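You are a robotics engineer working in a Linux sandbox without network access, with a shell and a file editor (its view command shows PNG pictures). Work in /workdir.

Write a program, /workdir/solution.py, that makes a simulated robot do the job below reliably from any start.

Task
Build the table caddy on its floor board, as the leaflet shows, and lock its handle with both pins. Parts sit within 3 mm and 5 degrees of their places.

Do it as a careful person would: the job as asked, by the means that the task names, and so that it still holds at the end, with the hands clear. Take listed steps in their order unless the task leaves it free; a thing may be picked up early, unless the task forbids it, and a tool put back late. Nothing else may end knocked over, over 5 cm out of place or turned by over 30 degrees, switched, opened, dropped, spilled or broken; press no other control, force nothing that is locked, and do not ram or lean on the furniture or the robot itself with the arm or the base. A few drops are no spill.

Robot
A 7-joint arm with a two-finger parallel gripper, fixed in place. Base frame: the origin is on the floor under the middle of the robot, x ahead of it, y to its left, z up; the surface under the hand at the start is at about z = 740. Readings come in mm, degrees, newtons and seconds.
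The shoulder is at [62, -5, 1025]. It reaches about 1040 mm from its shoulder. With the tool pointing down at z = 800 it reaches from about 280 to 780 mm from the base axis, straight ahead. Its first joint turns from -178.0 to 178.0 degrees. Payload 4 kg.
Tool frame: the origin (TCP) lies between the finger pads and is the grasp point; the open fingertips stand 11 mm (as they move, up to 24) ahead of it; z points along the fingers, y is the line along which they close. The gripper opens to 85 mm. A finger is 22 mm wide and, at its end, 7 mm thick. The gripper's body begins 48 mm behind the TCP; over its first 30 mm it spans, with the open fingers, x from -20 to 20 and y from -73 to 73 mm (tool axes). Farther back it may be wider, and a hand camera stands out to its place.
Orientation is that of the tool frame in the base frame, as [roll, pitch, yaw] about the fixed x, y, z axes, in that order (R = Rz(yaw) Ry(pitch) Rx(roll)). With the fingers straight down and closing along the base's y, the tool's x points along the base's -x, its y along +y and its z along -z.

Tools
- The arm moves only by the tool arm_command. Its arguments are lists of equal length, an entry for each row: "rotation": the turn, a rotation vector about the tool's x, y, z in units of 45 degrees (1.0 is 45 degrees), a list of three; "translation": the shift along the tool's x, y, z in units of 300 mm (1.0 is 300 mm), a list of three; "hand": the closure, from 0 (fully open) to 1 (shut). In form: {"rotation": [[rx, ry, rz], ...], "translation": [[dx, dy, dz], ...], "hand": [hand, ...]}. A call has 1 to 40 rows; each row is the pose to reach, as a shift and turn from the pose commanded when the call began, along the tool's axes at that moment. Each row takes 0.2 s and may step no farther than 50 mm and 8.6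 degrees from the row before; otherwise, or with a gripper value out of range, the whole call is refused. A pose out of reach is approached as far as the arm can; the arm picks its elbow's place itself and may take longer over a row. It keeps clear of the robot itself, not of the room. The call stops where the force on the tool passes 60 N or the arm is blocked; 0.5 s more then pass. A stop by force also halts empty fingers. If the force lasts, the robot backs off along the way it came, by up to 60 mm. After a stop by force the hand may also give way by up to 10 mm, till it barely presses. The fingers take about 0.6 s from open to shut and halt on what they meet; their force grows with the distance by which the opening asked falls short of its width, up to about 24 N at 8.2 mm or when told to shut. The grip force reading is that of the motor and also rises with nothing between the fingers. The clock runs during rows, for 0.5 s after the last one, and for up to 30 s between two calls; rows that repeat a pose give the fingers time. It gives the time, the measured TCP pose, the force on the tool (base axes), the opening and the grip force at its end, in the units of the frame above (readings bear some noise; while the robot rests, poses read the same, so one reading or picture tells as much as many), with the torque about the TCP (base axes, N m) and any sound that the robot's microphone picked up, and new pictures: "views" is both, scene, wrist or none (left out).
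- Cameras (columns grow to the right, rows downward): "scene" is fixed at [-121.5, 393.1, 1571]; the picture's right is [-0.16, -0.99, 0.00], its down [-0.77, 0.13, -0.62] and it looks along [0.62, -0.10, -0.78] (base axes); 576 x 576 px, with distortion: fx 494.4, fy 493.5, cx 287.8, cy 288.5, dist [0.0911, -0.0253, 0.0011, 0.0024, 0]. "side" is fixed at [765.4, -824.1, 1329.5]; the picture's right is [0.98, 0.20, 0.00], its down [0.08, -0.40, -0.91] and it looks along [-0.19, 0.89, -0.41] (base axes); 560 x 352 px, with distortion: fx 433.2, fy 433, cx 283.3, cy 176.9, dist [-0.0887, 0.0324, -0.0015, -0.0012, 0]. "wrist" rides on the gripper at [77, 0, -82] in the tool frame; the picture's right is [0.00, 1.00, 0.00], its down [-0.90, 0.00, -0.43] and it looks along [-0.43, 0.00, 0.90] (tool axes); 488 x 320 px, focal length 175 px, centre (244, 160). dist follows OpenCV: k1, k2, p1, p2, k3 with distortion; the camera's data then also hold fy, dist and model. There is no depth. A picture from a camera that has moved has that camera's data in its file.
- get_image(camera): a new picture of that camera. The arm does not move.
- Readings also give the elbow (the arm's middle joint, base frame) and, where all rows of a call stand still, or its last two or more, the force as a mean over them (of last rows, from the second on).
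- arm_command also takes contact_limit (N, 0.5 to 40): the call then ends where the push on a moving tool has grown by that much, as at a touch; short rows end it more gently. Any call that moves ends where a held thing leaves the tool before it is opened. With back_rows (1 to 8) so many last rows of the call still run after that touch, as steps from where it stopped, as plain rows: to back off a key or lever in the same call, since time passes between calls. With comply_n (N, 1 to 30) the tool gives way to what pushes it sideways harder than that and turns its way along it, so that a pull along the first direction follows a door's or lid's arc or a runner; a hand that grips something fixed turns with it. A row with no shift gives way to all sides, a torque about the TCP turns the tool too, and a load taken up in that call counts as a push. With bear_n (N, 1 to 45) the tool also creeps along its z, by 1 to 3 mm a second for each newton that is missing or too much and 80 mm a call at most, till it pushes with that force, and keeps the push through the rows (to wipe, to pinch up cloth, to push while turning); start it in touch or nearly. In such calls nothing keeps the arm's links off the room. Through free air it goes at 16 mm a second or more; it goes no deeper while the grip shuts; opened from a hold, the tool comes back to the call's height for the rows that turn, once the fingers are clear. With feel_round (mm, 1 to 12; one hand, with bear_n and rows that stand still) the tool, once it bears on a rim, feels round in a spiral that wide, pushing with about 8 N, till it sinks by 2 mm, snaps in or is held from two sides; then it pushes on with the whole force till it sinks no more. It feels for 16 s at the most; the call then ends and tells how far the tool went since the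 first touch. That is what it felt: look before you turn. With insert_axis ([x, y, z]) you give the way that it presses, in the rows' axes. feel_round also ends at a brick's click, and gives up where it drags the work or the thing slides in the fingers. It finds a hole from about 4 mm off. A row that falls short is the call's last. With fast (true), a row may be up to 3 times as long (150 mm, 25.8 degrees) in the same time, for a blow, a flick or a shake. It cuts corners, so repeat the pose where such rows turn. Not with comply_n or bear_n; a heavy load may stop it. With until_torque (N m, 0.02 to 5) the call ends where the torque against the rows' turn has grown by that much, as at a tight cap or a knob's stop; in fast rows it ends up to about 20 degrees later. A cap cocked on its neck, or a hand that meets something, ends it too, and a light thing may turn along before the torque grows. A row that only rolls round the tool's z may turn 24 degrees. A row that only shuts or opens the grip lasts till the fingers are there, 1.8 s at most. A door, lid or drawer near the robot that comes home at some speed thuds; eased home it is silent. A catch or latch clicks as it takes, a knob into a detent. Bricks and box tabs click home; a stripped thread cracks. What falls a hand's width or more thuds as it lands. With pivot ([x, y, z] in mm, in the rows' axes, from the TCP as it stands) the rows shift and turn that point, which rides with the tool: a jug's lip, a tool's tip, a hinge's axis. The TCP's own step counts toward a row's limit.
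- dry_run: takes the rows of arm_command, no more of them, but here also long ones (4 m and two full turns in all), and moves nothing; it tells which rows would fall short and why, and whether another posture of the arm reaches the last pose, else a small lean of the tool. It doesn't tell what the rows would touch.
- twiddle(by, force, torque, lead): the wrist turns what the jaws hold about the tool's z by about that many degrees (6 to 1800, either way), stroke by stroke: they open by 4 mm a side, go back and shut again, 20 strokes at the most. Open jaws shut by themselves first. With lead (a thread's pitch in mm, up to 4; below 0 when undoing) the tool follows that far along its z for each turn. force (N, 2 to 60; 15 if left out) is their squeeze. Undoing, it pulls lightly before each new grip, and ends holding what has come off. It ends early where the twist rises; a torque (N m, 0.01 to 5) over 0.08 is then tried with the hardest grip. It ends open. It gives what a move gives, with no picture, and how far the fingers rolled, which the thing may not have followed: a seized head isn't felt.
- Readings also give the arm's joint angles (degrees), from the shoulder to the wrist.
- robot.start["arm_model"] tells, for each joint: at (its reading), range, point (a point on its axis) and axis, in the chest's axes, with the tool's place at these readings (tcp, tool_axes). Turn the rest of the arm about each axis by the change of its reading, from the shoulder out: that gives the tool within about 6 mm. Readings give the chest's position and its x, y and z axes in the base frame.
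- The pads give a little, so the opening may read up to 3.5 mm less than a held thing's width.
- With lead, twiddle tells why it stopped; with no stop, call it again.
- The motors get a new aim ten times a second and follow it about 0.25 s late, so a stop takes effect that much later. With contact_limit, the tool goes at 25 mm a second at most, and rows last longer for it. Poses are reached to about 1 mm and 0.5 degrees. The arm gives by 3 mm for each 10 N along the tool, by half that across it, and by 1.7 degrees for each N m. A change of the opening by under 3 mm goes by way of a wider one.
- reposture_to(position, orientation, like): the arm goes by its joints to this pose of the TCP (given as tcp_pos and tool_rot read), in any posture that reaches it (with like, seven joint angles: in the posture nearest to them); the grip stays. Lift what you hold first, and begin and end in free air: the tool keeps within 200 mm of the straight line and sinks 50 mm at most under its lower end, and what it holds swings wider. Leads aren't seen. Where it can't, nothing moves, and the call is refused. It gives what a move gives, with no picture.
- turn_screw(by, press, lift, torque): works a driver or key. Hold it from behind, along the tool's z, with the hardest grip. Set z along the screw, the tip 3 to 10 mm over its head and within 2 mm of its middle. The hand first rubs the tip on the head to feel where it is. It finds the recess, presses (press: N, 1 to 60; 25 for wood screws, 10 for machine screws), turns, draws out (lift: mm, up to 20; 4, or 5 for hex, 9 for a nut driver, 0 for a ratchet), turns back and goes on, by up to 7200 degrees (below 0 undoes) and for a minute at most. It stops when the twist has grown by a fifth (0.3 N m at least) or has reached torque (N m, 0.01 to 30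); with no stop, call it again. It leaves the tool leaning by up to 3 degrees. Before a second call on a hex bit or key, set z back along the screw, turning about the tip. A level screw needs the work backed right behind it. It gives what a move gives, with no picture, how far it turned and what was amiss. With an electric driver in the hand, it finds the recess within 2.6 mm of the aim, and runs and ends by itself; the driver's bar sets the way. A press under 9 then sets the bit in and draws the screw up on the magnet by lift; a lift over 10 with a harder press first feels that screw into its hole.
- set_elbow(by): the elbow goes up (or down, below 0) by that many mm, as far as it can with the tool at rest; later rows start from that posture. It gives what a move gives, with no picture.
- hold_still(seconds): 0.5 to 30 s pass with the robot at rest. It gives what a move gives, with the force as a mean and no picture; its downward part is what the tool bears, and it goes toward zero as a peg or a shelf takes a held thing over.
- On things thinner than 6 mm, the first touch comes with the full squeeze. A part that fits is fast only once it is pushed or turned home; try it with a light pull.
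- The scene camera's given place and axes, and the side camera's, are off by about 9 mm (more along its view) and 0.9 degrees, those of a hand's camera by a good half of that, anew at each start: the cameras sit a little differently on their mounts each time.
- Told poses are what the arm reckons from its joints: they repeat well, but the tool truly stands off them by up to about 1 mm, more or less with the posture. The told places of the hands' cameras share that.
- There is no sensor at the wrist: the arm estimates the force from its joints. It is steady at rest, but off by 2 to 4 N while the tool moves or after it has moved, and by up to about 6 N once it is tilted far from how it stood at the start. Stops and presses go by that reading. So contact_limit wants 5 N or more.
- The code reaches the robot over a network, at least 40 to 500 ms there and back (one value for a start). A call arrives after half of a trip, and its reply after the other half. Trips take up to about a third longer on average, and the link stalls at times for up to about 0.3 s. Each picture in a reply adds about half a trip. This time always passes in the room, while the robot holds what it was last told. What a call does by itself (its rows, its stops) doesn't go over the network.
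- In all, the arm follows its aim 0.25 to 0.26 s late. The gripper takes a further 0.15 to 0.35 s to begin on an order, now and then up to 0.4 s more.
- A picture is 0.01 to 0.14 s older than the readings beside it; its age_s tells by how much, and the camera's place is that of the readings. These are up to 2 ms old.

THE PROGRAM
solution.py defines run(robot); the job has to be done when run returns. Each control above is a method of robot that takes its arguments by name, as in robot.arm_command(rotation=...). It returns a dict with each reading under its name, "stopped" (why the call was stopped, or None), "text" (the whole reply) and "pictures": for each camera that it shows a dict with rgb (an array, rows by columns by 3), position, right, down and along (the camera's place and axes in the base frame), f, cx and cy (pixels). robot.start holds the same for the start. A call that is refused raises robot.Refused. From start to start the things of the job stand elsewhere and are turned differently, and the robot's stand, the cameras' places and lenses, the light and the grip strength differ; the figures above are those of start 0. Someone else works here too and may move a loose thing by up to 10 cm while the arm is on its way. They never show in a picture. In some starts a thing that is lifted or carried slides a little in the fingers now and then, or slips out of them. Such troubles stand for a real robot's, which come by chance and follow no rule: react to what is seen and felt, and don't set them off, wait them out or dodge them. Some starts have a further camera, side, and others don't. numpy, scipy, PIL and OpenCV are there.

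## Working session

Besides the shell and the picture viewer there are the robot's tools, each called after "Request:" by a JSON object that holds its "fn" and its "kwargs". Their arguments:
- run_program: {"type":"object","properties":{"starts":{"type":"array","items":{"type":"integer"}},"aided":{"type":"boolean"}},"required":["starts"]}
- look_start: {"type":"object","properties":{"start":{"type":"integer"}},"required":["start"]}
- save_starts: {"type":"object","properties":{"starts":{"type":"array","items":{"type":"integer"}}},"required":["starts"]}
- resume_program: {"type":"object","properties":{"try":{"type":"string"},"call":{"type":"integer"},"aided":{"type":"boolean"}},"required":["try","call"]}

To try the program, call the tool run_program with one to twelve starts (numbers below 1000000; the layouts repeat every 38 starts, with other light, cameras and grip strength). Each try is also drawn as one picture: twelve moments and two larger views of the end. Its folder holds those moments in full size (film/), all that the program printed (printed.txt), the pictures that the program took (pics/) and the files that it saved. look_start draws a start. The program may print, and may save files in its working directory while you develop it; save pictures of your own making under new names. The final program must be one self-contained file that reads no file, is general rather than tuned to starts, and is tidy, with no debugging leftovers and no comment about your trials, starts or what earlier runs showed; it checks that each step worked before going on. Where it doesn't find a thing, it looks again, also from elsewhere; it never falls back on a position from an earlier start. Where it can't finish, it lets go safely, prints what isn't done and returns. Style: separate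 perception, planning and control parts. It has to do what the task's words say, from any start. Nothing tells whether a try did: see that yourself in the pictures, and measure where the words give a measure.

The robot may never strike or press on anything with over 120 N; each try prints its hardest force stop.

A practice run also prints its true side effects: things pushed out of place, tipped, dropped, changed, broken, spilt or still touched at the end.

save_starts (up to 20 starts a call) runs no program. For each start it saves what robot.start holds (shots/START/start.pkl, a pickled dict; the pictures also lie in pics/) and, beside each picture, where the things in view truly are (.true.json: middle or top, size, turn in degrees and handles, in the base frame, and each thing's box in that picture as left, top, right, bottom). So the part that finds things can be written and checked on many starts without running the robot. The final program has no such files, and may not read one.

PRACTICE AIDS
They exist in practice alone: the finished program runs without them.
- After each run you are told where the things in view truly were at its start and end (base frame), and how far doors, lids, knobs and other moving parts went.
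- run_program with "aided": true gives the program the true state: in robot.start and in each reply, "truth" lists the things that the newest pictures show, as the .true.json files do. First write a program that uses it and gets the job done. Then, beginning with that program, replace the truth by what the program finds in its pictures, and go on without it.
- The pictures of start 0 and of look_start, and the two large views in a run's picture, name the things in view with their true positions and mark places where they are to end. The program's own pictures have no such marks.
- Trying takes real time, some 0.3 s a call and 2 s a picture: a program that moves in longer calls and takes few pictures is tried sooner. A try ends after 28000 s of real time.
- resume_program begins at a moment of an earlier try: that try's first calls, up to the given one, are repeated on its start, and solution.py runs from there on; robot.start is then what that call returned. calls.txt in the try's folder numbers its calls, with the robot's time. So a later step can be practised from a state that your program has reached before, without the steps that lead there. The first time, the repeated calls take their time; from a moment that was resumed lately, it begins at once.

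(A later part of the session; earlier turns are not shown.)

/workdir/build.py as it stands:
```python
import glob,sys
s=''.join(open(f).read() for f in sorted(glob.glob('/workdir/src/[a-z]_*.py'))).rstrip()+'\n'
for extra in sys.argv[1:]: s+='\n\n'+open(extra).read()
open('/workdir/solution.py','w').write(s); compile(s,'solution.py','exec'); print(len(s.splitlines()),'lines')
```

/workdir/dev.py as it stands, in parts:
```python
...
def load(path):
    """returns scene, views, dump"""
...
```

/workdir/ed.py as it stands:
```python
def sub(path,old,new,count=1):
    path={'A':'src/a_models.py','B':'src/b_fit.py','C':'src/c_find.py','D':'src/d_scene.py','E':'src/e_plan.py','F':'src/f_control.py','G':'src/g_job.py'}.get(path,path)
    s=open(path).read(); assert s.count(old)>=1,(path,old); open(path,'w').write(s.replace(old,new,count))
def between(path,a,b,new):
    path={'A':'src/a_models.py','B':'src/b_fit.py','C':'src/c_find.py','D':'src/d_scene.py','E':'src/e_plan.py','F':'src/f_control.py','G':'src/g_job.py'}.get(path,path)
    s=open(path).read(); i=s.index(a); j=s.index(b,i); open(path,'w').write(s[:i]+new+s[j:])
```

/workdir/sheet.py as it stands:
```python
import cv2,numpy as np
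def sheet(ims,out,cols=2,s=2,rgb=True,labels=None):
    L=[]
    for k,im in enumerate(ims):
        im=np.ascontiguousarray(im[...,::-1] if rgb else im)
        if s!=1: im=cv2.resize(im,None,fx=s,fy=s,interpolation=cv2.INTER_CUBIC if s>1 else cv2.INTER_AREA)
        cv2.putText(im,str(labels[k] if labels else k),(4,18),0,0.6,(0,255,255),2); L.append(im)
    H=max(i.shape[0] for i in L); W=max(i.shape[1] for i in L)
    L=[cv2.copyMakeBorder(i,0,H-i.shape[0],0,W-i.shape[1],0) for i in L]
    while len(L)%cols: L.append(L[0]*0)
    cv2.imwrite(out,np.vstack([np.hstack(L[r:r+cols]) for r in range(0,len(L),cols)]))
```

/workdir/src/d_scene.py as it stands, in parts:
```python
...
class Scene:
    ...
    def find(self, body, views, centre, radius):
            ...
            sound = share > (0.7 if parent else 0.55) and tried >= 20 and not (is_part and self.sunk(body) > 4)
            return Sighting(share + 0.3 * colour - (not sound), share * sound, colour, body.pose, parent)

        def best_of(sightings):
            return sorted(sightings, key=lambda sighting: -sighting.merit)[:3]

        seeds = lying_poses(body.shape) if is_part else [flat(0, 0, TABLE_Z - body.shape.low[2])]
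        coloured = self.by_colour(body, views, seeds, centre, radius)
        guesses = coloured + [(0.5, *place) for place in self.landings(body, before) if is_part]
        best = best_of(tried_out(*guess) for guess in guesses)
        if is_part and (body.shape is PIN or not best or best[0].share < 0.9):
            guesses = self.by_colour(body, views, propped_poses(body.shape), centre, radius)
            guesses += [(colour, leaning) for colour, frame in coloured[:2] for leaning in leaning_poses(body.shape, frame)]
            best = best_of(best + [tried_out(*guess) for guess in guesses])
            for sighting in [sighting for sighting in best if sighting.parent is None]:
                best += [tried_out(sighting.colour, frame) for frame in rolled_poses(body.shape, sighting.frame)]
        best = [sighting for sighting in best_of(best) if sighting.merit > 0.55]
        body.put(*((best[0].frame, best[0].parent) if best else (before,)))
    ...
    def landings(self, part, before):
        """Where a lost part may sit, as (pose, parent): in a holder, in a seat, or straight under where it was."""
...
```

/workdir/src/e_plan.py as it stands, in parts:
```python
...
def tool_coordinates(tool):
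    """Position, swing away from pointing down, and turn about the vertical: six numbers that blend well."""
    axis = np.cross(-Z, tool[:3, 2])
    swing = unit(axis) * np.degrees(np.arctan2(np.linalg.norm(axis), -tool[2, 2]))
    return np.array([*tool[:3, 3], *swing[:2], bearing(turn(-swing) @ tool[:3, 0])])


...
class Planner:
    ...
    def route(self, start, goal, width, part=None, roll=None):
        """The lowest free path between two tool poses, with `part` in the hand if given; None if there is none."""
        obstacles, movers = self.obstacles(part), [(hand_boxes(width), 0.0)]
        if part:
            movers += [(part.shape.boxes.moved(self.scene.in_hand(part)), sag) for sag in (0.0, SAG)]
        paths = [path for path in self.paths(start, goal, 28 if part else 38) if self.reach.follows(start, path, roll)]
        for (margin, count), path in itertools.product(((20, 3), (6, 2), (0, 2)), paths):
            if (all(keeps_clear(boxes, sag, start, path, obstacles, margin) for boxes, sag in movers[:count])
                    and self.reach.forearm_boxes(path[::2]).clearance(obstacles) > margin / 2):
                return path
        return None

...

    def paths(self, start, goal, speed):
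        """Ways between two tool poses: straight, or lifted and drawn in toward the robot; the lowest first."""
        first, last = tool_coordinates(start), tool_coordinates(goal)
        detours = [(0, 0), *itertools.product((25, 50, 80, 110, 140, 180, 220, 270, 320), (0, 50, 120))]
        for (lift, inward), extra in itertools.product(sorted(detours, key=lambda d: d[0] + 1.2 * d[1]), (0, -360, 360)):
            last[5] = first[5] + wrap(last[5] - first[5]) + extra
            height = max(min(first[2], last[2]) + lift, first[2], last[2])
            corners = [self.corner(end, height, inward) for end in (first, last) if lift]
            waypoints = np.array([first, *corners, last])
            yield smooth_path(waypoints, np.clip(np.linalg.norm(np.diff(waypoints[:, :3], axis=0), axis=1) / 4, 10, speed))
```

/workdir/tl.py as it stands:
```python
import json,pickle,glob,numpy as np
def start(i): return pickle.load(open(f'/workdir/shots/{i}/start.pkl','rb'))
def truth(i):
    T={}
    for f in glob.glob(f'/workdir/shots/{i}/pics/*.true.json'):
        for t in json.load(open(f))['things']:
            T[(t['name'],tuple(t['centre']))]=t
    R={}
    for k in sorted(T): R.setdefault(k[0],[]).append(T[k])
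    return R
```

```bash
cd /workdir && cat sim.py simdrop.py t32.py lg.sh summ.py; cat o1.txt o2.txt
```

```text
"""Kinematic dry run of the job logic."""
from dev import *
import sys
class R:
    class Refused(Exception): pass
    def __init__(s,i): s.start=start(i)
LEAF=pickle.load(open('v/leaf.pkl','rb'))
def setup(i):
    job=Job(R(i)); sc=job.scene; B=true_bodies(i); t=truth(i)
    sc.floor.put(B['floor'].pose); 
    for k in KITS: sc.kits[k].put(B[k].pose)
    if 'bar' in B: sc.bar.put(B['bar'].pose)
    else: return None
    L=LEAF[i]; mid=apply(L,LEAFLET.middle)[:2] if i!=21 else (560,534)
    sc.leaflet.put(flat(*mid,741,-45)@pose((0,-72,0)))
    sc.placed|={sc.floor,sc.leaflet,sc.bar,*sc.kits.values()}
    arm=job.arm; job.log=[]; job.minroom=99
    def follow(path,**k):
        path=np.array(list(path)); rooms,rolls=job.reach.judge(np.concatenate([arm.pose[None],path])); rolls=np.unwrap(rolls,period=360)
        arm.joints=list(arm.joints); arm.joints[6]+=rolls[-1]-rolls[0]; arm.pose=arm.hand.local=path[-1]; job.minroom=min(job.minroom,rooms.min()); return True
    arm.follow=follow
    def set_opening(w): arm.width=w if w else job.want
    arm.set_opening=set_opening
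    arm.pose=arm.hand.local=job.lookout(sc.floor.middle(),1000,60); arm.joints=[0]*6+[job.reach.judge(arm.pose[None])[1][0]]
    job.look=lambda *a:[]; job.check_on=lambda *a,**k:None; job.measure_hold=lambda *a:False; job.raise_elbow=lambda:None; job.inspect=lambda:None
    sc.follow_up=lambda *a,**k:True; sc.follow_hold=lambda *a,**k:(True,0); job.seek=lambda *a:None
    def push_in(st,off): follow([job.carrying(st.pose)]); return 0
    job.push_in=push_in
    take=job.take
    def tk(part,g): job.want=g.width; take(part,g)
    job.take=tk
    lg=job.let_go
    def let_go(st):
        g=job.grasp; job.log.append(f"{job.held.name[:1]}{'' if st.parent in (sc.floor,sc.bar) else '>'+(st.parent.name[0] if st.parent else 'T')}:w{g.width:.0f}t{np.degrees(np.arccos(min(1,-(st.pose@g.tool)[2,2]))):.0f}"+(str(np.round(apply(g.tool,Z*fingertip(g.width))[1:]).astype(int).tolist()).replace(' ','') if job.held.shape is PIN else '')); lg(st)
    job.let_go=let_go
    def tinit(s,*a): Exception.__init__(s,*a); job.log.append('!!'+str(a[0])[:25])
    Trouble.__init__=tinit
    return job
def go(job):
    try: job.build(); return 'ok'
    except GiveUp as e: return 'FAIL'
if __name__=='__main__':
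    for i in eval(sys.argv[1]):
        t=time.time(); job=setup(i)
        if job is None: print(i,'no truth'); continue
        r=go(job); print(i,r,f'room {job.minroom:.0f} {time.time()-t:.0f}s',' '.join(x for x in job.log if not x.endswith('t0') or '>' in x),flush=True)
"""Planning test with parts dropped at random."""
from sim import *
def settle(sc,part,spot,rng):
    sh=part.shape; others=Boxes.join([TABLE]+[b.boxes() for b in sc.things() if b is not part])
    base=turn(Z*rng.uniform(0,360))@resting_turns(sh)[0]@sh.twins[rng.integers(len(sh.twins))][:3,:3]
    vol=sh.boxes.half.prod(1); com=vol@sh.boxes.centre/vol.sum()
    a=base@sh.long_axis; b=np.cross(Z,a)
    def height(p):
        R=turn(b*p[0])@turn(a*p[1])@base; F=pose(np.r_[spot,0]-R@com,R); z=1100.
        for _ in range(40):
            c=sh.boxes.moved(shifted(F,z*Z)).clearance(others,200)
            if c<0.15: break
            z-=c
        return z,shifted(F,z*Z)
    p=np.zeros(2); h,F=height(p)
    for step in (12,6,3,1.5,0.7):
        for _ in range(5):
            c=[(height(p+step*np.array(d)),p+step*np.array(d)) for d in ((1,0),(-1,0),(0,2),(0,-2),(1,2),(1,-2),(-1,2),(-1,-2))]
            (h2,F2),p2=min(c,key=lambda x:x[0][0])
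            if h2>h-0.02 or np.abs(p2).max()>60: break
            h,F,p=h2,F2,p2
    return F,p
def trial(i,shape,seed):
    rng=np.random.default_rng(seed); job=setup(i)
    if job is None: return None
    sc=job.scene
    for sh in STEPS:
        if sh is shape: break
        for (par,loc),part in zip(sc.seats(sh),[p for p in sc.parts.values() if p.shape is sh]): part.put(par.pose@loc,par)
    parts=[p for p in sc.parts.values() if p.shape is shape]; seats=sc.seats(shape); k=rng.permutation(len(seats))
    if len(parts)==2: parts[0].put(seats[k[1]][0].pose@seats[k[1]][1],seats[k[1]][0])
    part=parts[-1]; goal=(seats[k[0]][0].pose@seats[k[0]][1])[:2,3]
    for _ in range(20):
        u=rng.uniform(); F,p=settle(sc,part,part.middle()[:2]*(1-u)+goal*u+rng.normal(size=2)*25,rng)
        if apply(F,shape.middle)[2]<860: break
    part.put(F); mid=part.middle()
    def lay(st):
        job.hover(st); job.arm.follow([job.carrying(st.pose)]); part=job.held; job.let_go(st); job.log.append('(rough)')
        R=part.pose[:3,:3]; a=R@shape.long_axis; base=resting_turns(shape)[0]
        part.put(resting_pose(shape,turn(Z*(bearing(a)-bearing(base@shape.long_axis)))@base,apply(part.pose,shape.corners)[:,2].min(),part.middle()))
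    job.lay_down=lay
    job.undone=lambda:[shape] if job.open_seats(shape) else []
    job.centre_handle=lambda:False; r=go(job)
    return r,f'{i} {seed} {part.name} {r} floor-frame {np.round(apply(inverse(sc.floor.pose),mid))} lean {np.round(p)} room {job.minroom:.0f} '+' '.join(dict.fromkeys(job.log))
if __name__=='__main__':
    shape=eval(sys.argv[1]); n=ok=0; t=time.time(); moves=[]
    for seed in eval(sys.argv[2]):
        r=trial(seed%38,shape,seed)
        if r:
            n+=1; ok+=r[0]=='ok'
            if r[0]!='ok' or len(sys.argv)>3: print(r[1],flush=True)
    print(ok,'of',n,f'{time.time()-t:.0f}s')
from simdrop import *
import simdrop
shape=eval(sys.argv[1]); seed=int(sys.argv[2])
orig=Planner.by_way_of_rest; cnt=[0]
def bw(self,part,grasps,so_far,goals):
    rests,every=self.rests(part),grasps_of(part.shape)
    at=np.array([self.costs(part,r,every) for r in rests]); fin=np.min([self.costs(part,g,every) for g in goals],axis=0)
    print('pose',p6(part.pose),'mid radius',np.linalg.norm(part.middle()[:2]-self.reach.shoulder[:2]),'takeable',np.isfinite(so_far).sum(),'finish',np.isfinite(fin).sum(),'rests',len(rests))
    print(' spots',self.free_spots(part,3),'leaflet dist',part.boxes().clearance(self.scene.leaflet.boxes(),300))
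    for r,a in zip(rests,at):
        if r.parent: print('  ',p6(r.pose),np.isfinite(a).sum(),'fin',np.isfinite(a+fin).sum(),'from here',np.isfinite(a+so_far).sum() if len(so_far)==len(a) else '')
    res=orig(self,part,grasps,so_far,goals); print(' ->',res[0],res[2] and p6(res[2].pose))
    cnt[0]+=1
    if cnt[0]>=int(sys.argv[3]): raise SystemExit
    return res
Planner.by_way_of_rest=bw
print(trial(seed%38,shape,seed))
#!/bin/bash
# lg.sh run [from] [to]
awk -v a=${2:-0} -v b=${3:-99999} '{n=substr($0,2,index($0,"]")-2); split(n,x," "); if (substr($0,1,1)!="[" || (x[1]>=a && x[1]<=b)) print}' runs/$1/log.txt | grep -v "arm_command.*w [0-9.]* *$" | grep -v set_elbow | sed 's/  */ /g; s/\[ /[/g; s/stopped in row//; s/: the force on the tool.*/ touch/' | awk '!s[$0]++' | cut -c1-160
import sys,glob,re
for d in sorted(glob.glob(f'runs/{sys.argv[1]}_start*'),key=lambda d:int(d.split('start')[1])):
    L=open(d+'/log.txt').read().splitlines(); out=[]; cur=None
    for l in L:
        n=l[1:l.find(']')].split()[0] if l.startswith('[') else ''
        if 'TAKE' in l: w=l.split('TAKE')[1].split(); out.append(f' {w[0][0]}')
        elif 'PUT' in l and not re.search('PUT (floor|handle)',l): out.append('>'+l.split('PUT ')[1][0])
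        elif 'pushed' in l: s=float(l.split('short')[1].split()[0]); out.append('.' if s<2.5 else f'x{s:.0f}')
        elif 'ENTER' in l: out.append('E')
        elif 'TROUBLE' in l: out.append(f'[{n}:'+re.sub('the |is not where it was','',l.split('TROUBLE ')[1])[:22].strip()+']')
        elif ' hold ' in l:
            m=re.search(r'(True|False) ([\d.]+) slid',l)
            if m and float(m[2])>2.8: out.append(f'~{float(m[2]):.0f}')
            if m and m[1]=='False': out.append('?')
        elif 'heard' in l: out.append('<'+l.split('heard: ')[1][:5]+'>')
        elif 'Traceback' in l: out.append(' CRASH')
    print(d.split('start')[1],''.join(out)[:int(sys.argv[2]) if len(sys.argv)>2 else 330],L[-1].split(']')[-1][:9])
11 11 side rail 2 FAIL floor-frame [ 85. 224.  -3.] lean [0. 0.] room 99 !!no way to bring the side 
19 19 side rail 2 FAIL floor-frame [45. 47. 81.] lean [30. 60.] room 55 s>T:w25t0 (rough) s>T:w36t0
29 29 side rail 2 FAIL floor-frame [  7. 179. -12.] lean [0. 0.] room 68 s>T:w36t0 (rough)
19 19 divider FAIL floor-frame [-174.   16.   -3.] lean [6. 9.] room 62 d>T:w37t0 (rough) d>T:w36t0
```

```bash
cd /workdir && pkill -f simdrop.py; sleep 1; pkill -f simdrop.py; cat > e4.py <<'EOF'
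from ed import *
sub('E','self.paths(start, goal, 28 if part else 38)','self.paths(start, goal, bool(part))')
sub('E','''    def paths(self, start, goal, speed):
        """Ways between two tool poses: straight, or lifted and drawn in toward the robot; the lowest first."""
        first, last = tool_coordinates(start), tool_coordinates(goal)
''','''    def paths(self, start, goal, loaded):
        """Ways between two tool poses: straight, or lifted and drawn in toward the robot; the lowest first.

        A loaded hand goes slower and rather up than toward the table's edge.
        """
        first, last = tool_coordinates(start), tool_coordinates(goal)
        speed, inward_cost = (28, 3.0) if loaded else (38, 1.2)
''')
sub('E','d[0] + 1.2 * d[1]','d[0] + inward_cost * d[1]')
EOF
python e4.py && python build.py x_debug.py && timeout 550 python sim.py "range(0,38)" 2>&1 | cut -c1-170
```

```text
2170 lines
0 ok room 27 9s p:w16t15[12,5] p:w16t0[-9,5]
1 ok room 16 7s e:w12t38 e:w12t22 h:w16t15 p:w16t30[18,7] p:w16t0[-9,5]
2 ok room 1 8s e:w12t8 p:w16t15[12,5] p:w16t0[9,5]
3 ok room 21 8s e:w12t8 p:w16t0[8,5] p:w16t0[-9,5]
4 ok room 10 7s e:w12t15 p:w16t15[12,5] p:w16t0[8,5]
5 ok room -0 8s e:w12t15 e:w12t8 p:w16t0[8,5] p:w16t0[-9,5]
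6 ok room 14 6s e:w12t23 e:w12t15 p:w16t15[12,5] p:w16t0[-9,5]
7 ok room -5 9s e:w12t8 p:w16t0[-9,5] p:w16t0[8,5]
8 ok room 12 8s e:w12t8 h:w16t15 p:w16t0[8,5] p:w16t0[-9,5]
9 ok room 19 8s p:w16t0[8,5] p:w16t0[-9,5]
10 ok room 14 8s e:w12t8 p:w16t0[-9,5] p:w16t0[8,5]
11 ok room 22 8s e:w12t23 e:w12t15 p:w16t0[-9,5] p:w16t0[-9,5]
12 ok room 31 9s p:w16t0[8,5] p:w16t0[-9,5]
13 ok room 28 8s e:w12t15 e:w12t8 p:w16t0[8,5] p:w16t0[-9,5]
14 ok room 16 8s e:w12t7 p:w16t0[-9,5] p:w16t0[-9,5]
15 ok room 19 6s e:w40t30 e:w12t23 h:w16t15 p:w16t30[18,7] p:w16t0[-9,5]
16 ok room 7 6s e:w12t45 e:w12t30 p:w16t30[18,7] p:w16t0[-9,5]
17 ok room 11 8s e:w12t23 e:w12t8 p:w16t15[-12,5] p:w16t0[8,5]
18 ok room 26 7s e:w12t23 e:w12t15 p:w16t0[8,5] p:w16t0[-9,5]
19 ok room 5 6s e:w12t30 e:w12t23 p:w16t30[18,7] p:w16t0[8,5]
20 ok room -1 7s e:w12t15 e:w12t15 p:w16t15[12,5] p:w16t0[-9,5]
21 ok room 25 9s p:w16t0[-9,5] p:w16t0[8,5]
22 ok room 17 7s e:w40t30 e:w12t23 p:w16t0[8,5] p:w16t0[8,5]
23 ok room 28 8s p:w16t15[12,5] p:w16t0[8,5]
24 ok room 9 7s e:w40t8 p:w16t15[-12,5] p:w16t0[8,5]
25 ok room 27 7s h:w16t15 p:w16t15[12,5] p:w16t0[8,5]
26 ok room 25 8s h:w16t15 p:w16t0[8,5] p:w16t0[8,5]
27 ok room 23 6s e:w12t15 e:w12t8 h:w16t15 p:w16t15[12,5] p:w16t0[-9,5]
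28 ok room 28 8s e:w12t8 e:w12t8 p:w16t0[8,5] p:w16t0[-9,5]
29 ok room -4 5s e:w12t15 e:w12t15 p:w16t15[-12,5] p:w16t0[9,5]
30 ok room 33 9s e:w12t8 e:w12t8 p:w16t0[8,5] p:w16t0[-9,5]
31 ok room 18 7s e:w12t23 e:w12t15 p:w16t30[18,7] p:w16t0[8,5]
32 ok room 11 6s e:w40t8 e:w12t15 p:w16t15[-12,5] p:w16t0[8,5]
33 ok room -1 7s e:w12t15 e:w12t8 s:w8t15 h:w16t30 p:w16t45[21,9] p:w16t0[-9,5]
34 ok room 15 6s e:w12t15 e:w12t8 p:w16t15[12,5] p:w16t0[-9,5]
35 ok room 12 8s p:w16t0[-9,5] p:w16t0[9,5]
36 ok room 23 8s e:w12t8 p:w16t0[8,5] p:w16t0[8,5]
37 ok room 16 6s e:w12t38 e:w12t23 p:w16t30[18,7] p:w16t0[8,5]
```

Request:
{"fn": "run_program", "kwargs": {"starts": [43,44,45,46,54,58,60,64,67,70,71,75]}}

```text
start 43: the program ran to its end; ended at 17 s after 16 calls; force stops 0; side effects: none; picture: runs/016_start43/film.png
truly, at the start (base frame, mm): caddy floor middle [338.0, 386.0, 748.0], turned -37.0 degrees; end board middle [157.0, 706.0, 845.0], turned 57.0 degrees; side rail middle [580.0, 218.0, 767.0], turned 42.0 degrees; end board middle [211.0, 671.0, 845.0], turned 57.0 degrees; side rail middle [619.0, 175.0, 767.0], turned 42.0 degrees; short divider middle [111.0, 581.0, 767.0], turned -33.0 degrees; handle bar middle [524.0, 437.0, 753.0], turned 142.0 degrees; locking pin middle [209.0, 547.0, 779.0], turned -33.0 degrees; locking pin middle [252.0, 615.0, 779.0], turned -33.0 degrees; parts board middle [570.0, 229.0, 750.0], turned -48.0 degrees; caddy leaflet middle [615.0, 589.0, 873.0], turned -45.0 degrees; parts board middle [183.0, 636.0, 757.0], turned -33.0 degrees
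truly, at the end (base frame, mm): caddy floor middle [338.0, 386.0, 748.0], turned -37.0 degrees; end board middle [157.0, 706.0, 845.0], turned 57.0 degrees; side rail middle [580.0, 218.0, 767.0], turned 42.0 degrees; end board middle [211.0, 671.0, 845.0], turned 57.0 degrees; side rail middle [619.0, 175.0, 767.0], turned 42.0 degrees; short divider middle [111.0, 581.0, 767.0], turned -33.0 degrees; handle bar middle [524.0, 437.0, 753.0], turned 142.0 degrees; locking pin middle [209.0, 547.0, 779.0], turned -33.0 degrees; locking pin middle [252.0, 615.0, 779.0], turned -33.0 degrees; parts board middle [183.0, 636.0, 757.0], turned -33.0 degrees
     ~~~~~~~~~~^^^^^^^^^^^^
  File "solution.py", line 916, in seats
    return [(self.bar if shape is PIN else self.floor, local) for local in SEATS[shape]]
                                                                           ~~~~~^^^^^^^
KeyError: <<run_path>.Shape object at 0x7f46068eb350>

troubles: 0 [] t 16.1

start 44: the program ran to its end; ended at 23 s after 17 calls; force stops 0; side effects: none; picture: runs/016_start44/film.png
truly, at the start (base frame, mm): caddy floor middle [443.0, 392.0, 748.0], turned -178.0 degrees; end board middle [293.0, 716.0, 845.0], turned 55.0 degrees; side rail middle [684.0, 245.0, 767.0], turned 46.0 degrees; end board middle [346.0, 679.0, 845.0], turned 55.0 degrees; side rail middle [726.0, 204.0, 767.0], turned 46.0 degrees; short divider middle [242.0, 593.0, 767.0], turned -35.0 degrees; handle bar middle [591.0, 262.0, 757.0], turned 29.0 degrees; locking pin middle [338.0, 555.0, 779.0], turned -35.0 degrees; locking pin middle [384.0, 621.0, 779.0], turned -35.0 degrees
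truly, at the end (base frame, mm): caddy floor middle [443.0, 392.0, 748.0], turned -178.0 degrees; end board middle [293.0, 716.0, 845.0], turned 55.0 degrees; side rail middle [684.0, 245.0, 767.0], turned 46.0 degrees; end board middle [346.0, 679.0, 845.0], turned 55.0 degrees; side rail middle [726.0, 204.0, 767.0], turned 46.0 degrees; short divider middle [242.0, 593.0, 767.0], turned -35.0 degrees; handle bar middle [591.0, 262.0, 757.0], turned 29.0 degrees; locking pin middle [338.0, 555.0, 779.0], turned -35.0 degrees; locking pin middle [384.0, 621.0, 779.0], turned -35.0 degrees; parts board middle [673.0, 255.0, 750.0], turned -44.0 degrees; caddy leaflet middle [740.0, 552.0, 873.0], turned -43.0 degrees
     ~~~~~~~~~~^^^^^^^^^^^^
  File "solution.py", line 916, in seats
    return [(self.bar if shape is PIN else self.floor, local) for local in SEATS[shape]]
                                                                           ~~~~~^^^^^^^
KeyError: <<run_path>.Shape object at 0x7f6e1754f350>

troubles: 0 [] t 21.7

start 45: the program ran to its end; ended at 19 s after 16 calls; force stops 0; side effects: none; picture: runs/016_start45/film.png
truly, at the start (base frame, mm): caddy floor middle [425.0, 328.0, 748.0], turned 13.0 degrees; end board middle [222.0, 632.0, 845.0], turned 36.0 degrees; side rail middle [675.0, 132.0, 767.0], turned 49.0 degrees; end board middle [261.0, 580.0, 845.0], turned 36.0 degrees; side rail middle [718.0, 94.0, 767.0], turned 49.0 degrees; short divider middle [136.0, 531.0, 767.0], turned -54.0 degrees; handle bar middle [698.0, 221.0, 757.0], turned 41.0 degrees; locking pin middle [215.0, 465.0, 779.0], turned -54.0 degrees; locking pin middle [280.0, 513.0, 779.0], turned -54.0 degrees; parts board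 middle [663.0, 142.0, 750.0], turned -41.0 degrees
truly, at the end (base frame, mm): caddy floor middle [425.0, 328.0, 748.0], turned 13.0 degrees; end board middle [222.0, 632.0, 845.0], turned 36.0 degrees; side rail middle [675.0, 132.0, 767.0], turned 49.0 degrees; end board middle [261.0, 580.0, 845.0], turned 36.0 degrees; side rail middle [718.0, 94.0, 767.0], turned 49.0 degrees; short divider middle [136.0, 531.0, 767.0], turned -54.0 degrees; handle bar middle [698.0, 221.0, 757.0], turned 41.0 degrees; locking pin middle [215.0, 465.0, 779.0], turned -54.0 degrees; locking pin middle [280.0, 513.0, 779.0], turned -54.0 degrees; parts board middle [663.0, 142.0, 750.0], turned -41.0 degrees; caddy leaflet middle [584.0, 575.0, 873.0], turned -45.0 degrees
     ~~~~~~~~~~^^^^^^^^^^^^
  File "solution.py", line 916, in seats
    return [(self.bar if shape is PIN else self.floor, local) for local in SEATS[shape]]
                                                                           ~~~~~^^^^^^^
KeyError: <<run_path>.Shape object at 0x7f7e5ed0f350>

troubles: 0 [] t 18.2

start 46: the program ran to its end; ended at 24 s after 17 calls; force stops 0; side effects: none; picture: runs/016_start46/film.png
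truly, at the start (base frame, mm): caddy floor middle [371.0, 345.0, 748.0], turned 73.0 degrees; end board middle [208.0, 650.0, 845.0], turned 50.0 degrees; side rail middle [649.0, 147.0, 767.0], turned 41.0 degrees; end board middle [258.0, 609.0, 845.0], turned 50.0 degrees; side rail middle [687.0, 103.0, 767.0], turned 41.0 degrees; short divider middle [149.0, 531.0, 767.0], turned -40.0 degrees; handle bar middle [529.0, 153.0, 757.0], turned -157.0 degrees; locking pin middle [242.0, 487.0, 779.0], turned -40.0 degrees; locking pin middle [293.0, 548.0, 779.0], turned -40.0 degrees; parts board middle [639.0, 158.0, 750.0], turned -49.0 degrees
truly, at the end (base frame, mm): caddy floor middle [371.0, 345.0, 748.0], turned 73.0 degrees; end board middle [208.0, 650.0, 845.0], turned 50.0 degrees; side rail middle [649.0, 147.0, 767.0], turned 41.0 degrees; end board middle [258.0, 609.0, 845.0], turned 50.0 degrees; side rail middle [687.0, 103.0, 767.0], turned 41.0 degrees; short divider middle [149.0, 531.0, 767.0], turned -40.0 degrees; handle bar middle [529.0, 153.0, 757.0], turned -157.0 degrees; locking pin middle [242.0, 487.0, 779.0], turned -40.0 degrees; locking pin middle [293.0, 548.0, 779.0], turned -40.0 degrees; parts board middle [226.0, 578.0, 757.0], turned -40.0 degrees; caddy leaflet middle [631.0, 550.0, 873.0], turned -48.0 degrees
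     ~~~~~~~~~~^^^^^^^^^^^^
  File "solution.py", line 916, in seats
    return [(self.bar if shape is PIN else self.floor, local) for local in SEATS[shape]]
                                                                           ~~~~~^^^^^^^
KeyError: <<run_path>.Shape object at 0x7fe814d0b350>

troubles: 0 [] t 22.2

start 54: the program ran to its end; ended at 21 s after 17 calls; force stops 0; side effects: none; picture: runs/016_start54/film.png
truly, at the start (base frame, mm): caddy floor middle [381.0, 508.0, 748.0], turned -111.0 degrees; end board middle [198.0, 804.0, 845.0], turned 42.0 degrees; side rail middle [618.0, 348.0, 767.0], turned 41.0 degrees; end board middle [241.0, 755.0, 845.0], turned 42.0 degrees; side rail middle [657.0, 305.0, 767.0], turned 41.0 degrees; short divider middle [121.0, 695.0, 767.0], turned -48.0 degrees; handle bar middle [533.0, 377.0, 757.0], turned -129.0 degrees; locking pin middle [206.0, 637.0, 779.0], turned -48.0 degrees; locking pin middle [266.0, 690.0, 779.0], turned -48.0 degrees
truly, at the end (base frame, mm): caddy floor middle [381.0, 508.0, 748.0], turned -111.0 degrees; end board middle [198.0, 804.0, 845.0], turned 42.0 degrees; side rail middle [618.0, 348.0, 767.0], turned 41.0 degrees; end board middle [241.0, 755.0, 845.0], turned 42.0 degrees; side rail middle [657.0, 305.0, 767.0], turned 41.0 degrees; short divider middle [121.0, 695.0, 767.0], turned -48.0 degrees; handle bar middle [533.0, 377.0, 757.0], turned -129.0 degrees; locking pin middle [206.0, 637.0, 779.0], turned -48.0 degrees; locking pin middle [266.0, 690.0, 779.0], turned -48.0 degrees; parts board middle [204.0, 729.0, 757.0], turned -48.0 degrees
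     ~~~~~~~~~~^^^^^^^^^^^^
  File "solution.py", line 916, in seats
    return [(self.bar if shape is PIN else self.floor, local) for local in SEATS[shape]]
                                                                           ~~~~~^^^^^^^
KeyError: <<run_path>.Shape object at 0x7fd9f0af7350>

troubles: 0 [] t 20.6

start 58: the program ran to its end; ended at 20 s after 17 calls; force stops 0; side effects: none; picture: runs/016_start58/film.png
truly, at the start (base frame, mm): caddy floor middle [413.0, 440.0, 748.0], turned -139.0 degrees; end board middle [272.0, 689.0, 845.0], turned 47.0 degrees; side rail middle [686.0, 156.0, 767.0], turned 52.0 degrees; end board middle [319.0, 645.0, 845.0], turned 47.0 degrees; side rail middle [732.0, 120.0, 767.0], turned 52.0 degrees; short divider middle [205.0, 574.0, 767.0], turned -43.0 degrees; handle bar middle [627.0, 252.0, 757.0], turned -132.0 degrees; locking pin middle [294.0, 524.0, 779.0], turned -43.0 degrees; locking pin middle [349.0, 582.0, 779.0], turned -43.0 degrees; parts board middle [675.0, 165.0, 750.0], turned -38.0 degrees
truly, at the end (base frame, mm): caddy floor middle [413.0, 440.0, 748.0], turned -139.0 degrees; end board middle [272.0, 689.0, 845.0], turned 47.0 degrees; side rail middle [686.0, 156.0, 767.0], turned 52.0 degrees; end board middle [319.0, 645.0, 845.0], turned 47.0 degrees; side rail middle [732.0, 120.0, 767.0], turned 52.0 degrees; short divider middle [205.0, 574.0, 767.0], turned -43.0 degrees; handle bar middle [627.0, 252.0, 757.0], turned -132.0 degrees; locking pin middle [294.0, 524.0, 779.0], turned -43.0 degrees; locking pin middle [349.0, 582.0, 779.0], turned -43.0 degrees; parts board middle [285.0, 615.0, 757.0], turned -43.0 degrees; caddy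 leaflet middle [671.0, 591.0, 873.0], turned -47.0 degrees; dovetailed cleat middle [373.0, 684.0, 1465.0], turned -45.0 degrees
     ~~~~~~~~~~^^^^^^^^^^^^
  File "solution.py", line 916, in seats
    return [(self.bar if shape is PIN else self.floor, local) for local in SEATS[shape]]
                                                                           ~~~~~^^^^^^^
KeyError: <<run_path>.Shape object at 0x7fe545b13350>

troubles: 0 [] t 19.3

start 60: the program ran to its end; ended at 22 s after 16 calls; force stops 0; side effects: none; picture: runs/016_start60/film.png
truly, at the start (base frame, mm): caddy floor middle [305.0, 420.0, 748.0], turned -52.0 degrees; end board middle [162.0, 755.0, 845.0], turned 25.0 degrees; side rail middle [579.0, 295.0, 767.0], turned 43.0 degrees; end board middle [189.0, 696.0, 845.0], turned 25.0 degrees; side rail middle [619.0, 252.0, 767.0], turned 43.0 degrees; short divider middle [57.0, 674.0, 767.0], turned -65.0 degrees; handle bar middle [630.0, 163.0, 748.0], turned -136.0 degrees; locking pin middle [121.0, 594.0, 779.0], turned -65.0 degrees; locking pin middle [194.0, 627.0, 779.0], turned -65.0 degrees
truly, at the end (base frame, mm): caddy floor middle [305.0, 420.0, 748.0], turned -52.0 degrees; end board middle [162.0, 755.0, 845.0], turned 25.0 degrees; side rail middle [579.0, 295.0, 767.0], turned 43.0 degrees; end board middle [189.0, 696.0, 845.0], turned 25.0 degrees; side rail middle [619.0, 252.0, 767.0], turned 43.0 degrees; short divider middle [57.0, 674.0, 767.0], turned -65.0 degrees; handle bar middle [630.0, 163.0, 748.0], turned -136.0 degrees; locking pin middle [121.0, 594.0, 779.0], turned -65.0 degrees; locking pin middle [194.0, 627.0, 779.0], turned -65.0 degrees; parts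 board middle [146.0, 682.0, 757.0], turned -65.0 degrees
     ~~~~~~~~~~^^^^^^^^^^^^
  File "solution.py", line 916, in seats
    return [(self.bar if shape is PIN else self.floor, local) for local in SEATS[shape]]
                                                                           ~~~~~^^^^^^^
KeyError: <<run_path>.Shape object at 0x7fafccf13350>

troubles: 0 [] t 20.0

start 64: the program ran to its end; ended at 20 s after 16 calls; force stops 0; side effects: none; picture: runs/016_start64/film.png
truly, at the start (base frame, mm): caddy floor middle [432.0, 277.0, 748.0], turned 120.0 degrees; end board middle [242.0, 549.0, 845.0], turned 40.0 degrees; side rail middle [638.0, 53.0, 767.0], turned 45.0 degrees; end board middle [283.0, 499.0, 845.0], turned 40.0 degrees; side rail middle [679.0, 12.0, 767.0], turned 45.0 degrees; short divider middle [161.0, 443.0, 767.0], turned -50.0 degrees; handle bar middle [748.0, -3.0, 748.0], turned -140.0 degrees; locking pin middle [244.0, 382.0, 779.0], turned -50.0 degrees; locking pin middle [306.0, 433.0, 779.0], turned -50.0 degrees; parts board middle [246.0, 474.0, 757.0], turned -50.0 degrees; caddy leaflet middle [662.0, 435.0, 873.0], turned -48.0 degrees
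truly, at the end (base frame, mm): caddy floor middle [432.0, 277.0, 748.0], turned 120.0 degrees; end board middle [242.0, 549.0, 845.0], turned 40.0 degrees; side rail middle [638.0, 53.0, 767.0], turned 45.0 degrees; end board middle [283.0, 499.0, 845.0], turned 40.0 degrees; side rail middle [679.0, 12.0, 767.0], turned 45.0 degrees; short divider middle [161.0, 443.0, 767.0], turned -50.0 degrees; handle bar middle [748.0, -3.0, 748.0], turned -140.0 degrees; locking pin middle [244.0, 382.0, 779.0], turned -50.0 degrees; locking pin middle [306.0, 433.0, 779.0], turned -50.0 degrees; parts board middle [246.0, 474.0, 757.0], turned -50.0 degrees; caddy leaflet middle [662.0, 435.0, 873.0], turned -48.0 degrees
     ~~~~~~~~~~^^^^^^^^^^^^
  File "solution.py", line 916, in seats
    return [(self.bar if shape is PIN else self.floor, local) for local in SEATS[shape]]
                                                                           ~~~~~^^^^^^^
KeyError: <<run_path>.Shape object at 0x7fc039513350>

troubles: 0 [] t 18.9

start 67: the program ran to its end; ended at 57 s after 47 calls; force stops 0; side effects: none; picture: runs/016_start67/film.png
truly, at the start (base frame, mm): caddy floor middle [435.0, 451.0, 748.0], turned -133.0 degrees; end board middle [202.0, 691.0, 845.0], turned 69.0 degrees; side rail middle [688.0, 211.0, 767.0], turned 47.0 degrees; end board middle [263.0, 667.0, 845.0], turned 69.0 degrees; side rail middle [731.0, 171.0, 767.0], turned 47.0 degrees; short divider middle [182.0, 559.0, 767.0], turned -21.0 degrees; handle bar middle [637.0, 259.0, 757.0], turned 47.0 degrees; locking pin middle [285.0, 546.0, 779.0], turned -21.0 degrees; locking pin middle [314.0, 620.0, 779.0], turned -21.0 degrees; parts board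 middle [241.0, 627.0, 757.0], turned -21.0 degrees
truly, at the end (base frame, mm): caddy floor middle [435.0, 451.0, 748.0], turned -133.0 degrees; end board middle [202.0, 691.0, 845.0], turned 69.0 degrees; side rail middle [688.0, 211.0, 767.0], turned 47.0 degrees; end board middle [263.0, 667.0, 845.0], turned 69.0 degrees; side rail middle [731.0, 171.0, 767.0], turned 47.0 degrees; short divider middle [182.0, 559.0, 767.0], turned -21.0 degrees; handle bar middle [637.0, 259.0, 757.0], turned 47.0 degrees; locking pin middle [285.0, 546.0, 779.0], turned -21.0 degrees; locking pin middle [314.0, 620.0, 779.0], turned -21.0 degrees; parts board middle [241.0, 627.0, 757.0], turned -21.0 degrees
Stopped: the floor board is nowhere to be seen. Not fitted: both end boards, both side rails, the divider, the handle bar, both pins.
troubles: 0 [] t 56.9

start 70: the program ran to its end; ended at 16 s after 16 calls; force stops 0; side effects: none; picture: runs/016_start70/film.png
truly, at the start (base frame, mm): caddy floor middle [519.0, 349.0, 748.0], turned 32.0 degrees; end board middle [343.0, 642.0, 845.0], turned 32.0 degrees; side rail middle [713.0, 149.0, 767.0], turned 46.0 degrees; end board middle [378.0, 587.0, 845.0], turned 32.0 degrees; side rail middle [754.0, 109.0, 767.0], turned 46.0 degrees; short divider middle [249.0, 548.0, 767.0], turned -58.0 degrees; handle bar middle [681.0, 269.0, 757.0], turned 71.0 degrees; locking pin middle [323.0, 477.0, 779.0], turned -58.0 degrees; locking pin middle [391.0, 519.0, 779.0], turned -58.0 degrees; parts board middle [337.0, 568.0, 757.0], turned -58.0 degrees
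truly, at the end (base frame, mm): caddy floor middle [519.0, 349.0, 748.0], turned 32.0 degrees; end board middle [343.0, 642.0, 845.0], turned 32.0 degrees; side rail middle [713.0, 149.0, 767.0], turned 46.0 degrees; end board middle [378.0, 587.0, 845.0], turned 32.0 degrees; side rail middle [754.0, 109.0, 767.0], turned 46.0 degrees; short divider middle [249.0, 548.0, 767.0], turned -58.0 degrees; handle bar middle [681.0, 269.0, 757.0], turned 71.0 degrees; locking pin middle [323.0, 477.0, 779.0], turned -58.0 degrees; locking pin middle [391.0, 519.0, 779.0], turned -58.0 degrees; parts board middle [337.0, 568.0, 757.0], turned -58.0 degrees; caddy leaflet middle [732.0, 591.0, 873.0], turned -47.0 degrees
     ~~~~~~~~~~^^^^^^^^^^^^
  File "solution.py", line 916, in seats
    return [(self.bar if shape is PIN else self.floor, local) for local in SEATS[shape]]
                                                                           ~~~~~^^^^^^^
KeyError: <<run_path>.Shape object at 0x7f2f6dce7350>

troubles: 0 [] t 15.8

start 71: the program ran to its end; ended at 19 s after 17 calls; force stops 0; side effects: none; picture: runs/016_start71/film.png
truly, at the start (base frame, mm): caddy floor middle [560.0, 458.0, 748.0], turned 118.0 degrees; end board middle [286.0, 675.0, 845.0], turned 45.0 degrees; side rail middle [718.0, 226.0, 767.0], turned 42.0 degrees; end board middle [332.0, 629.0, 845.0], turned 45.0 degrees; side rail middle [757.0, 183.0, 767.0], turned 42.0 degrees; short divider middle [215.0, 562.0, 767.0], turned -45.0 degrees; handle bar middle [431.0, 361.0, 748.0], turned 129.0 degrees; locking pin middle [304.0, 509.0, 779.0], turned -45.0 degrees; locking pin middle [360.0, 565.0, 779.0], turned -45.0 degrees; parts board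 middle [708.0, 237.0, 750.0], turned -48.0 degrees
truly, at the end (base frame, mm): caddy floor middle [560.0, 458.0, 748.0], turned 118.0 degrees; end board middle [286.0, 675.0, 845.0], turned 45.0 degrees; side rail middle [718.0, 226.0, 767.0], turned 42.0 degrees; end board middle [332.0, 629.0, 845.0], turned 45.0 degrees; side rail middle [757.0, 183.0, 767.0], turned 42.0 degrees; short divider middle [215.0, 562.0, 767.0], turned -45.0 degrees; handle bar middle [431.0, 361.0, 748.0], turned 129.0 degrees; locking pin middle [304.0, 509.0, 779.0], turned -45.0 degrees; locking pin middle [360.0, 565.0, 779.0], turned -45.0 degrees; parts board middle [297.0, 601.0, 757.0], turned -45.0 degrees; caddy leaflet middle [720.0, 611.0, 873.0], turned -44.0 degrees
     ~~~~~~~~~~^^^^^^^^^^^^
  File "solution.py", line 916, in seats
    return [(self.bar if shape is PIN else self.floor, local) for local in SEATS[shape]]
                                                                           ~~~~~^^^^^^^
KeyError: <<run_path>.Shape object at 0x7f9c98753350>

troubles: 0 [] t 18.6

start 75: the program ran to its end; ended at 25 s after 16 calls; force stops 0; side effects: none; picture: runs/016_start75/film.png
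truly, at the start (base frame, mm): caddy floor middle [481.0, 422.0, 748.0], turned 58.0 degrees; end board middle [201.0, 764.0, 845.0], turned 38.0 degrees; side rail middle [648.0, 281.0, 767.0], turned 45.0 degrees; end board middle [240.0, 712.0, 845.0], turned 38.0 degrees; side rail middle [689.0, 240.0, 767.0], turned 45.0 degrees; short divider middle [116.0, 660.0, 767.0], turned -52.0 degrees; handle bar middle [740.0, 196.0, 748.0], turned 45.0 degrees; locking pin middle [197.0, 597.0, 779.0], turned -52.0 degrees; locking pin middle [260.0, 645.0, 779.0], turned -52.0 degrees; parts board middle [638.0, 291.0, 750.0], turned -45.0 degrees
truly, at the end (base frame, mm): caddy floor middle [481.0, 422.0, 748.0], turned 58.0 degrees; end board middle [201.0, 764.0, 845.0], turned 38.0 degrees; side rail middle [648.0, 281.0, 767.0], turned 45.0 degrees; end board middle [240.0, 712.0, 845.0], turned 38.0 degrees; side rail middle [689.0, 240.0, 767.0], turned 45.0 degrees; short divider middle [116.0, 660.0, 767.0], turned -52.0 degrees; handle bar middle [740.0, 196.0, 748.0], turned 45.0 degrees; locking pin middle [197.0, 597.0, 779.0], turned -52.0 degrees; locking pin middle [260.0, 645.0, 779.0], turned -52.0 degrees; caddy leaflet middle [659.0, 653.0, 873.0], turned -51.0 degrees; parts board middle [638.0, 291.0, 750.0], turned -45.0 degrees; parts board middle [202.0, 689.0, 757.0], turned -52.0 degrees
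     ~~~~~~~~~~^^^^^^^^^^^^
  File "solution.py", line 916, in seats
    return [(self.bar if shape is PIN else self.floor, local) for local in SEATS[shape]]
                                                                           ~~~~~^^^^^^^
KeyError: <<run_path>.Shape object at 0x7fe022517350>

troubles: 0 [] t 22.7
```

```bash
cd /workdir && cat > e4.py <<'EOF'
from ed import *
sub('D','''        guesses = coloured + [(0.5, *place) for place in self.landings(body, before) if is_part]
''','''        guesses = coloured + [(0.5, *place) for place in (self.landings(body, before) if is_part else [])]
''')
EOF
python e4.py; ls runs/016_start67/pics | head -40; cat dev.py t15.py; cat runs/016_start67/calls.txt | head -20
```

```text
000_scene.json
000_scene.png
000_side.json
000_side.png
000_wrist.json
000_wrist.png
005_scene.json
005_scene.png
006_wrist.json
006_wrist.png
007_side.json
007_side.png
011_scene.json
011_scene.png
012_wrist.json
012_wrist.png
013_side.json
013_side.png
017_scene.json
017_scene.png
018_wrist.json
018_wrist.png
019_side.json
019_side.png
023_scene.json
023_scene.png
024_wrist.json
024_wrist.png
025_side.json
025_side.png
029_scene.json
029_scene.png
030_wrist.json
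030_wrist.png
031_side.json
031_side.png
035_scene.json
035_scene.png
036_wrist.json
036_wrist.png
import glob,pickle,sys,time
exec(''.join(open(f).read() for f in sorted(glob.glob('/workdir/src/[a-z]_*.py'))))
from tl import start,truth
from sheet import sheet
np.set_printoptions(suppress=True,precision=2,linewidth=170)
CAM_IN_TOOL=None
def tool_of(r): return pose(r['tcp_pos'],Rotation.from_euler('xyz',r['tool_rot'],degrees=True).as_matrix())
def overlay(view,bodies,everything=None,s=3,crop=None,meas=False):
    im=cv2.resize(view.rgb,None,fx=s,fy=s,interpolation=cv2.INTER_CUBIC)
    S=EdgeSamples(view,bodies,solids_of(everything or bodies))
    if S.count:
        off,con=S.measure(1.5)
        for p,o,c in zip(S.pixels,off,con):
            q=(p+0.5)*s-0.5
            cv2.circle(im,(int(round(q[0]*16)),int(round(q[1]*16))),10,(0,255,0) if abs(o)<0.6 and c>0.04 else (255,0,255),-1,cv2.LINE_AA,4)
        if crop=='auto':
            lo=np.maximum(S.pixels.min(0)-12,0).astype(int); hi=(S.pixels.max(0)+12).astype(int); crop=(lo[0],lo[1],hi[0],hi[1])
    if crop is not None and crop!='auto': im=im[crop[1]*s:crop[3]*s,crop[0]*s:crop[2]*s]
    return im
def p6(T): return np.r_[T[:3,3],turn_vector(T[:3,:3])]
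def true_bodies(i):
    t=truth(i); B={}
    f=t['caddy floor'][0]; B['floor']=Body('floor',FLOOR,flat(*f['centre'][:2],756,f['yaw']))
    e=t['end board']; d=t['short divider'][0]; mid=np.mean([x['centre'] for x in e],0); 
    for yaw in (d['yaw'],d['yaw']+180):
        K=flat(*d['centre'][:2],749,yaw)@flat(30,85,0)
        if np.linalg.norm(apply(K,(-27.5,45,0))[:2]-mid[:2])<30: B['end kit']=Body('end kit',END_KIT,K)
    r=t['side rail']; mid=np.mean([x['centre'] for x in r],0); yaw=wrap(2*(r[0]['yaw']-90+45))/2-45
    B['rail kit']=Body('rail kit',RAIL_KIT,flat(*mid[:2],749,yaw)@flat(-44,0,0))
    for n,(sh,k,loc) in PARTS.items(): B[n]=Body(n,sh,loc.copy(),B[k])
    if 'handle bar' in t:
        b=t['handle bar'][0]; B['bar']=Body('bar',BAR,flat(*b['centre'],b['yaw']))
    return B

def load(path):
    """returns scene, views, dump"""
    d=pickle.load(open(path,'rb')); st=d['state']
    hand=Body('hand',None); sc=Scene({'pictures':st['mounts']},hand); sc.usual={k:tuple(v) for k,v in st['usual'].items()}
    B={b.name:b for b in [sc.hand,sc.grip,sc.floor,sc.leaflet,*sc.kits.values(),*sc.parts.values()]}
    for n,(loc,par,pl) in st['bodies'].items():
        B[n].local=loc.copy(); B[n].parent=B[par] if par else None
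        if pl: sc.placed.add(B[n])
        B[n].anchor=st.get('anchors',{}).get(n,B[n].local)
    for n,m in st['mounts'].items(): sc.mounts[n].local=m.copy()
    views=[]
    for v in d['views']:
        T=v['told']
        pic=dict(rgb=cv2.imdecode(v['png'],1),right=T[:3,0],down=T[:3,1],along=T[:3,2],position=T[:3,3],f=v['focal'][0],fy=v['focal'][1],cx=v['centre'][0]+0.5,cy=v['centre'][1]+0.5,dist=v['dist'])
        views.append(View(v['name'],pic,sc.mounts[v['name']],Boxes(*v['boxes'])))
    sc.B=B
    for v in views:
        if len(sc.usual[v.name])==2: sc.usual[v.name]+=(usual_colour(v)[2],)
    return sc,views,d
def rectify(view,frame,z,xr,yr,s=6):
    xs=np.arange(xr[0],xr[1],1/s); ys=np.arange(yr[1],yr[0],-1/s)
    g=np.stack(np.meshgrid(xs,ys),-1); P=apply(frame,np.dstack([g,np.full(g.shape[:2],z)]))
    px=view.project(P)[0].astype(np.float32)
    return cv2.remap(view.rgb,px,None,cv2.INTER_CUBIC)
from dev import *
def mk(run,call,tag='up'):
    sc,views,d=load(f'runs/{run}/d{call:03d}_{tag}.pkl')
    i=int(run.split('start')[1])%38
    pl=Planner(sc,Reach(start(i))); return sc,views,d,pl
if __name__=='__main__':
  for run,call in (('010_start2',242),('010_start3',187)):
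    sc,views,d,pl=mk(run,call)
    print(run,'floor',p6(sc.floor.pose),'bar',p6(sc.bar.pose),'leaflet',p6(sc.leaflet.pose))
    bar,floor=sc.bar,sc.floor
    g,c=pl.taking(bar); print('take feasible',np.isfinite(c).sum(),'of',len(g))
    entries = [Station(flat(side * (3 - SLOT_X), 0, HOLE_Z), floor, side * X, depth=134) for side in (1, -1)]
    for e in entries:
        for t in e.twins(BAR):
            cc=pl.costs(bar,t,g); print('  entry',p6(t.pose),np.isfinite(cc).sum(),np.isfinite(cc+c).sum())
    print('rests',len(pl.rests(bar)),pl.free_spots(bar,3))
1 1.7 s arm_command
2 4.4 s arm_command
3 5.5 s hold_still
4 5.7 s get_image
5 5.9 s get_image
6 6.1 s get_image
7 9.7 s arm_command
8 10.9 s hold_still
9 11.0 s get_image
10 11.2 s get_image
11 11.4 s get_image
12 16.0 s arm_command
13 17.2 s hold_still
14 17.3 s get_image
15 17.5 s get_image
16 17.7 s get_image
17 22.0 s arm_command
18 23.2 s hold_still
19 23.3 s get_image
20 23.5 s get_image
```

```bash
cd /workdir && cat runs/016_start67/pics/006_wrist.json | head -c 700; echo; cat sheet.py; cat > t33.py <<'EOF'
from dev import *
import json
from PIL import Image
def pics(run):
    out=[]
    for f in sorted(glob.glob(f'runs/{run}/pics/*.png')):
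        j=json.load(open(f[:-4]+'.json')); j['rgb']=np.array(Image.open(f).convert('RGB')); out.append((int(f.split('/')[-1][:3]),f.split('_')[-1][:-4],j))
    return out
if __name__=='__main__':
    P=pics(sys.argv[1]); w=[j['rgb'] for n,c,j in P if c=='wrist'][:6]
    im=np.vstack([np.hstack(w[:3]),np.hstack(w[3:6])]); cv2.imwrite('v/a.jpg',im[...,::-1])
EOF
python t33.py 016_start67
```

```text
{"position": [56.2, 517.1, 1141.6], "right": [-0.8272, 0.5619, 0.0007], "down": [0.5082, 0.7477, 0.4275], "along": [0.2397, 0.354, -0.9041], "f": 174.6, "cx": 244.0, "cy": 160.0, "age_s": 0.029}
import cv2,numpy as np
def sheet(ims,out,cols=2,s=2,rgb=True,labels=None):
    L=[]
    for k,im in enumerate(ims):
        im=np.ascontiguousarray(im[...,::-1] if rgb else im)
        if s!=1: im=cv2.resize(im,None,fx=s,fy=s,interpolation=cv2.INTER_CUBIC if s>1 else cv2.INTER_AREA)
        cv2.putText(im,str(labels[k] if labels else k),(4,18),0,0.6,(0,255,255),2); L.append(im)
    H=max(i.shape[0] for i in L); W=max(i.shape[1] for i in L)
    L=[cv2.copyMakeBorder(i,0,H-i.shape[0],0,W-i.shape[1],0) for i in L]
    while len(L)%cols: L.append(L[0]*0)
    cv2.imwrite(out,np.vstack([np.hstack(L[r:r+cols]) for r in range(0,len(L),cols)]))
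```

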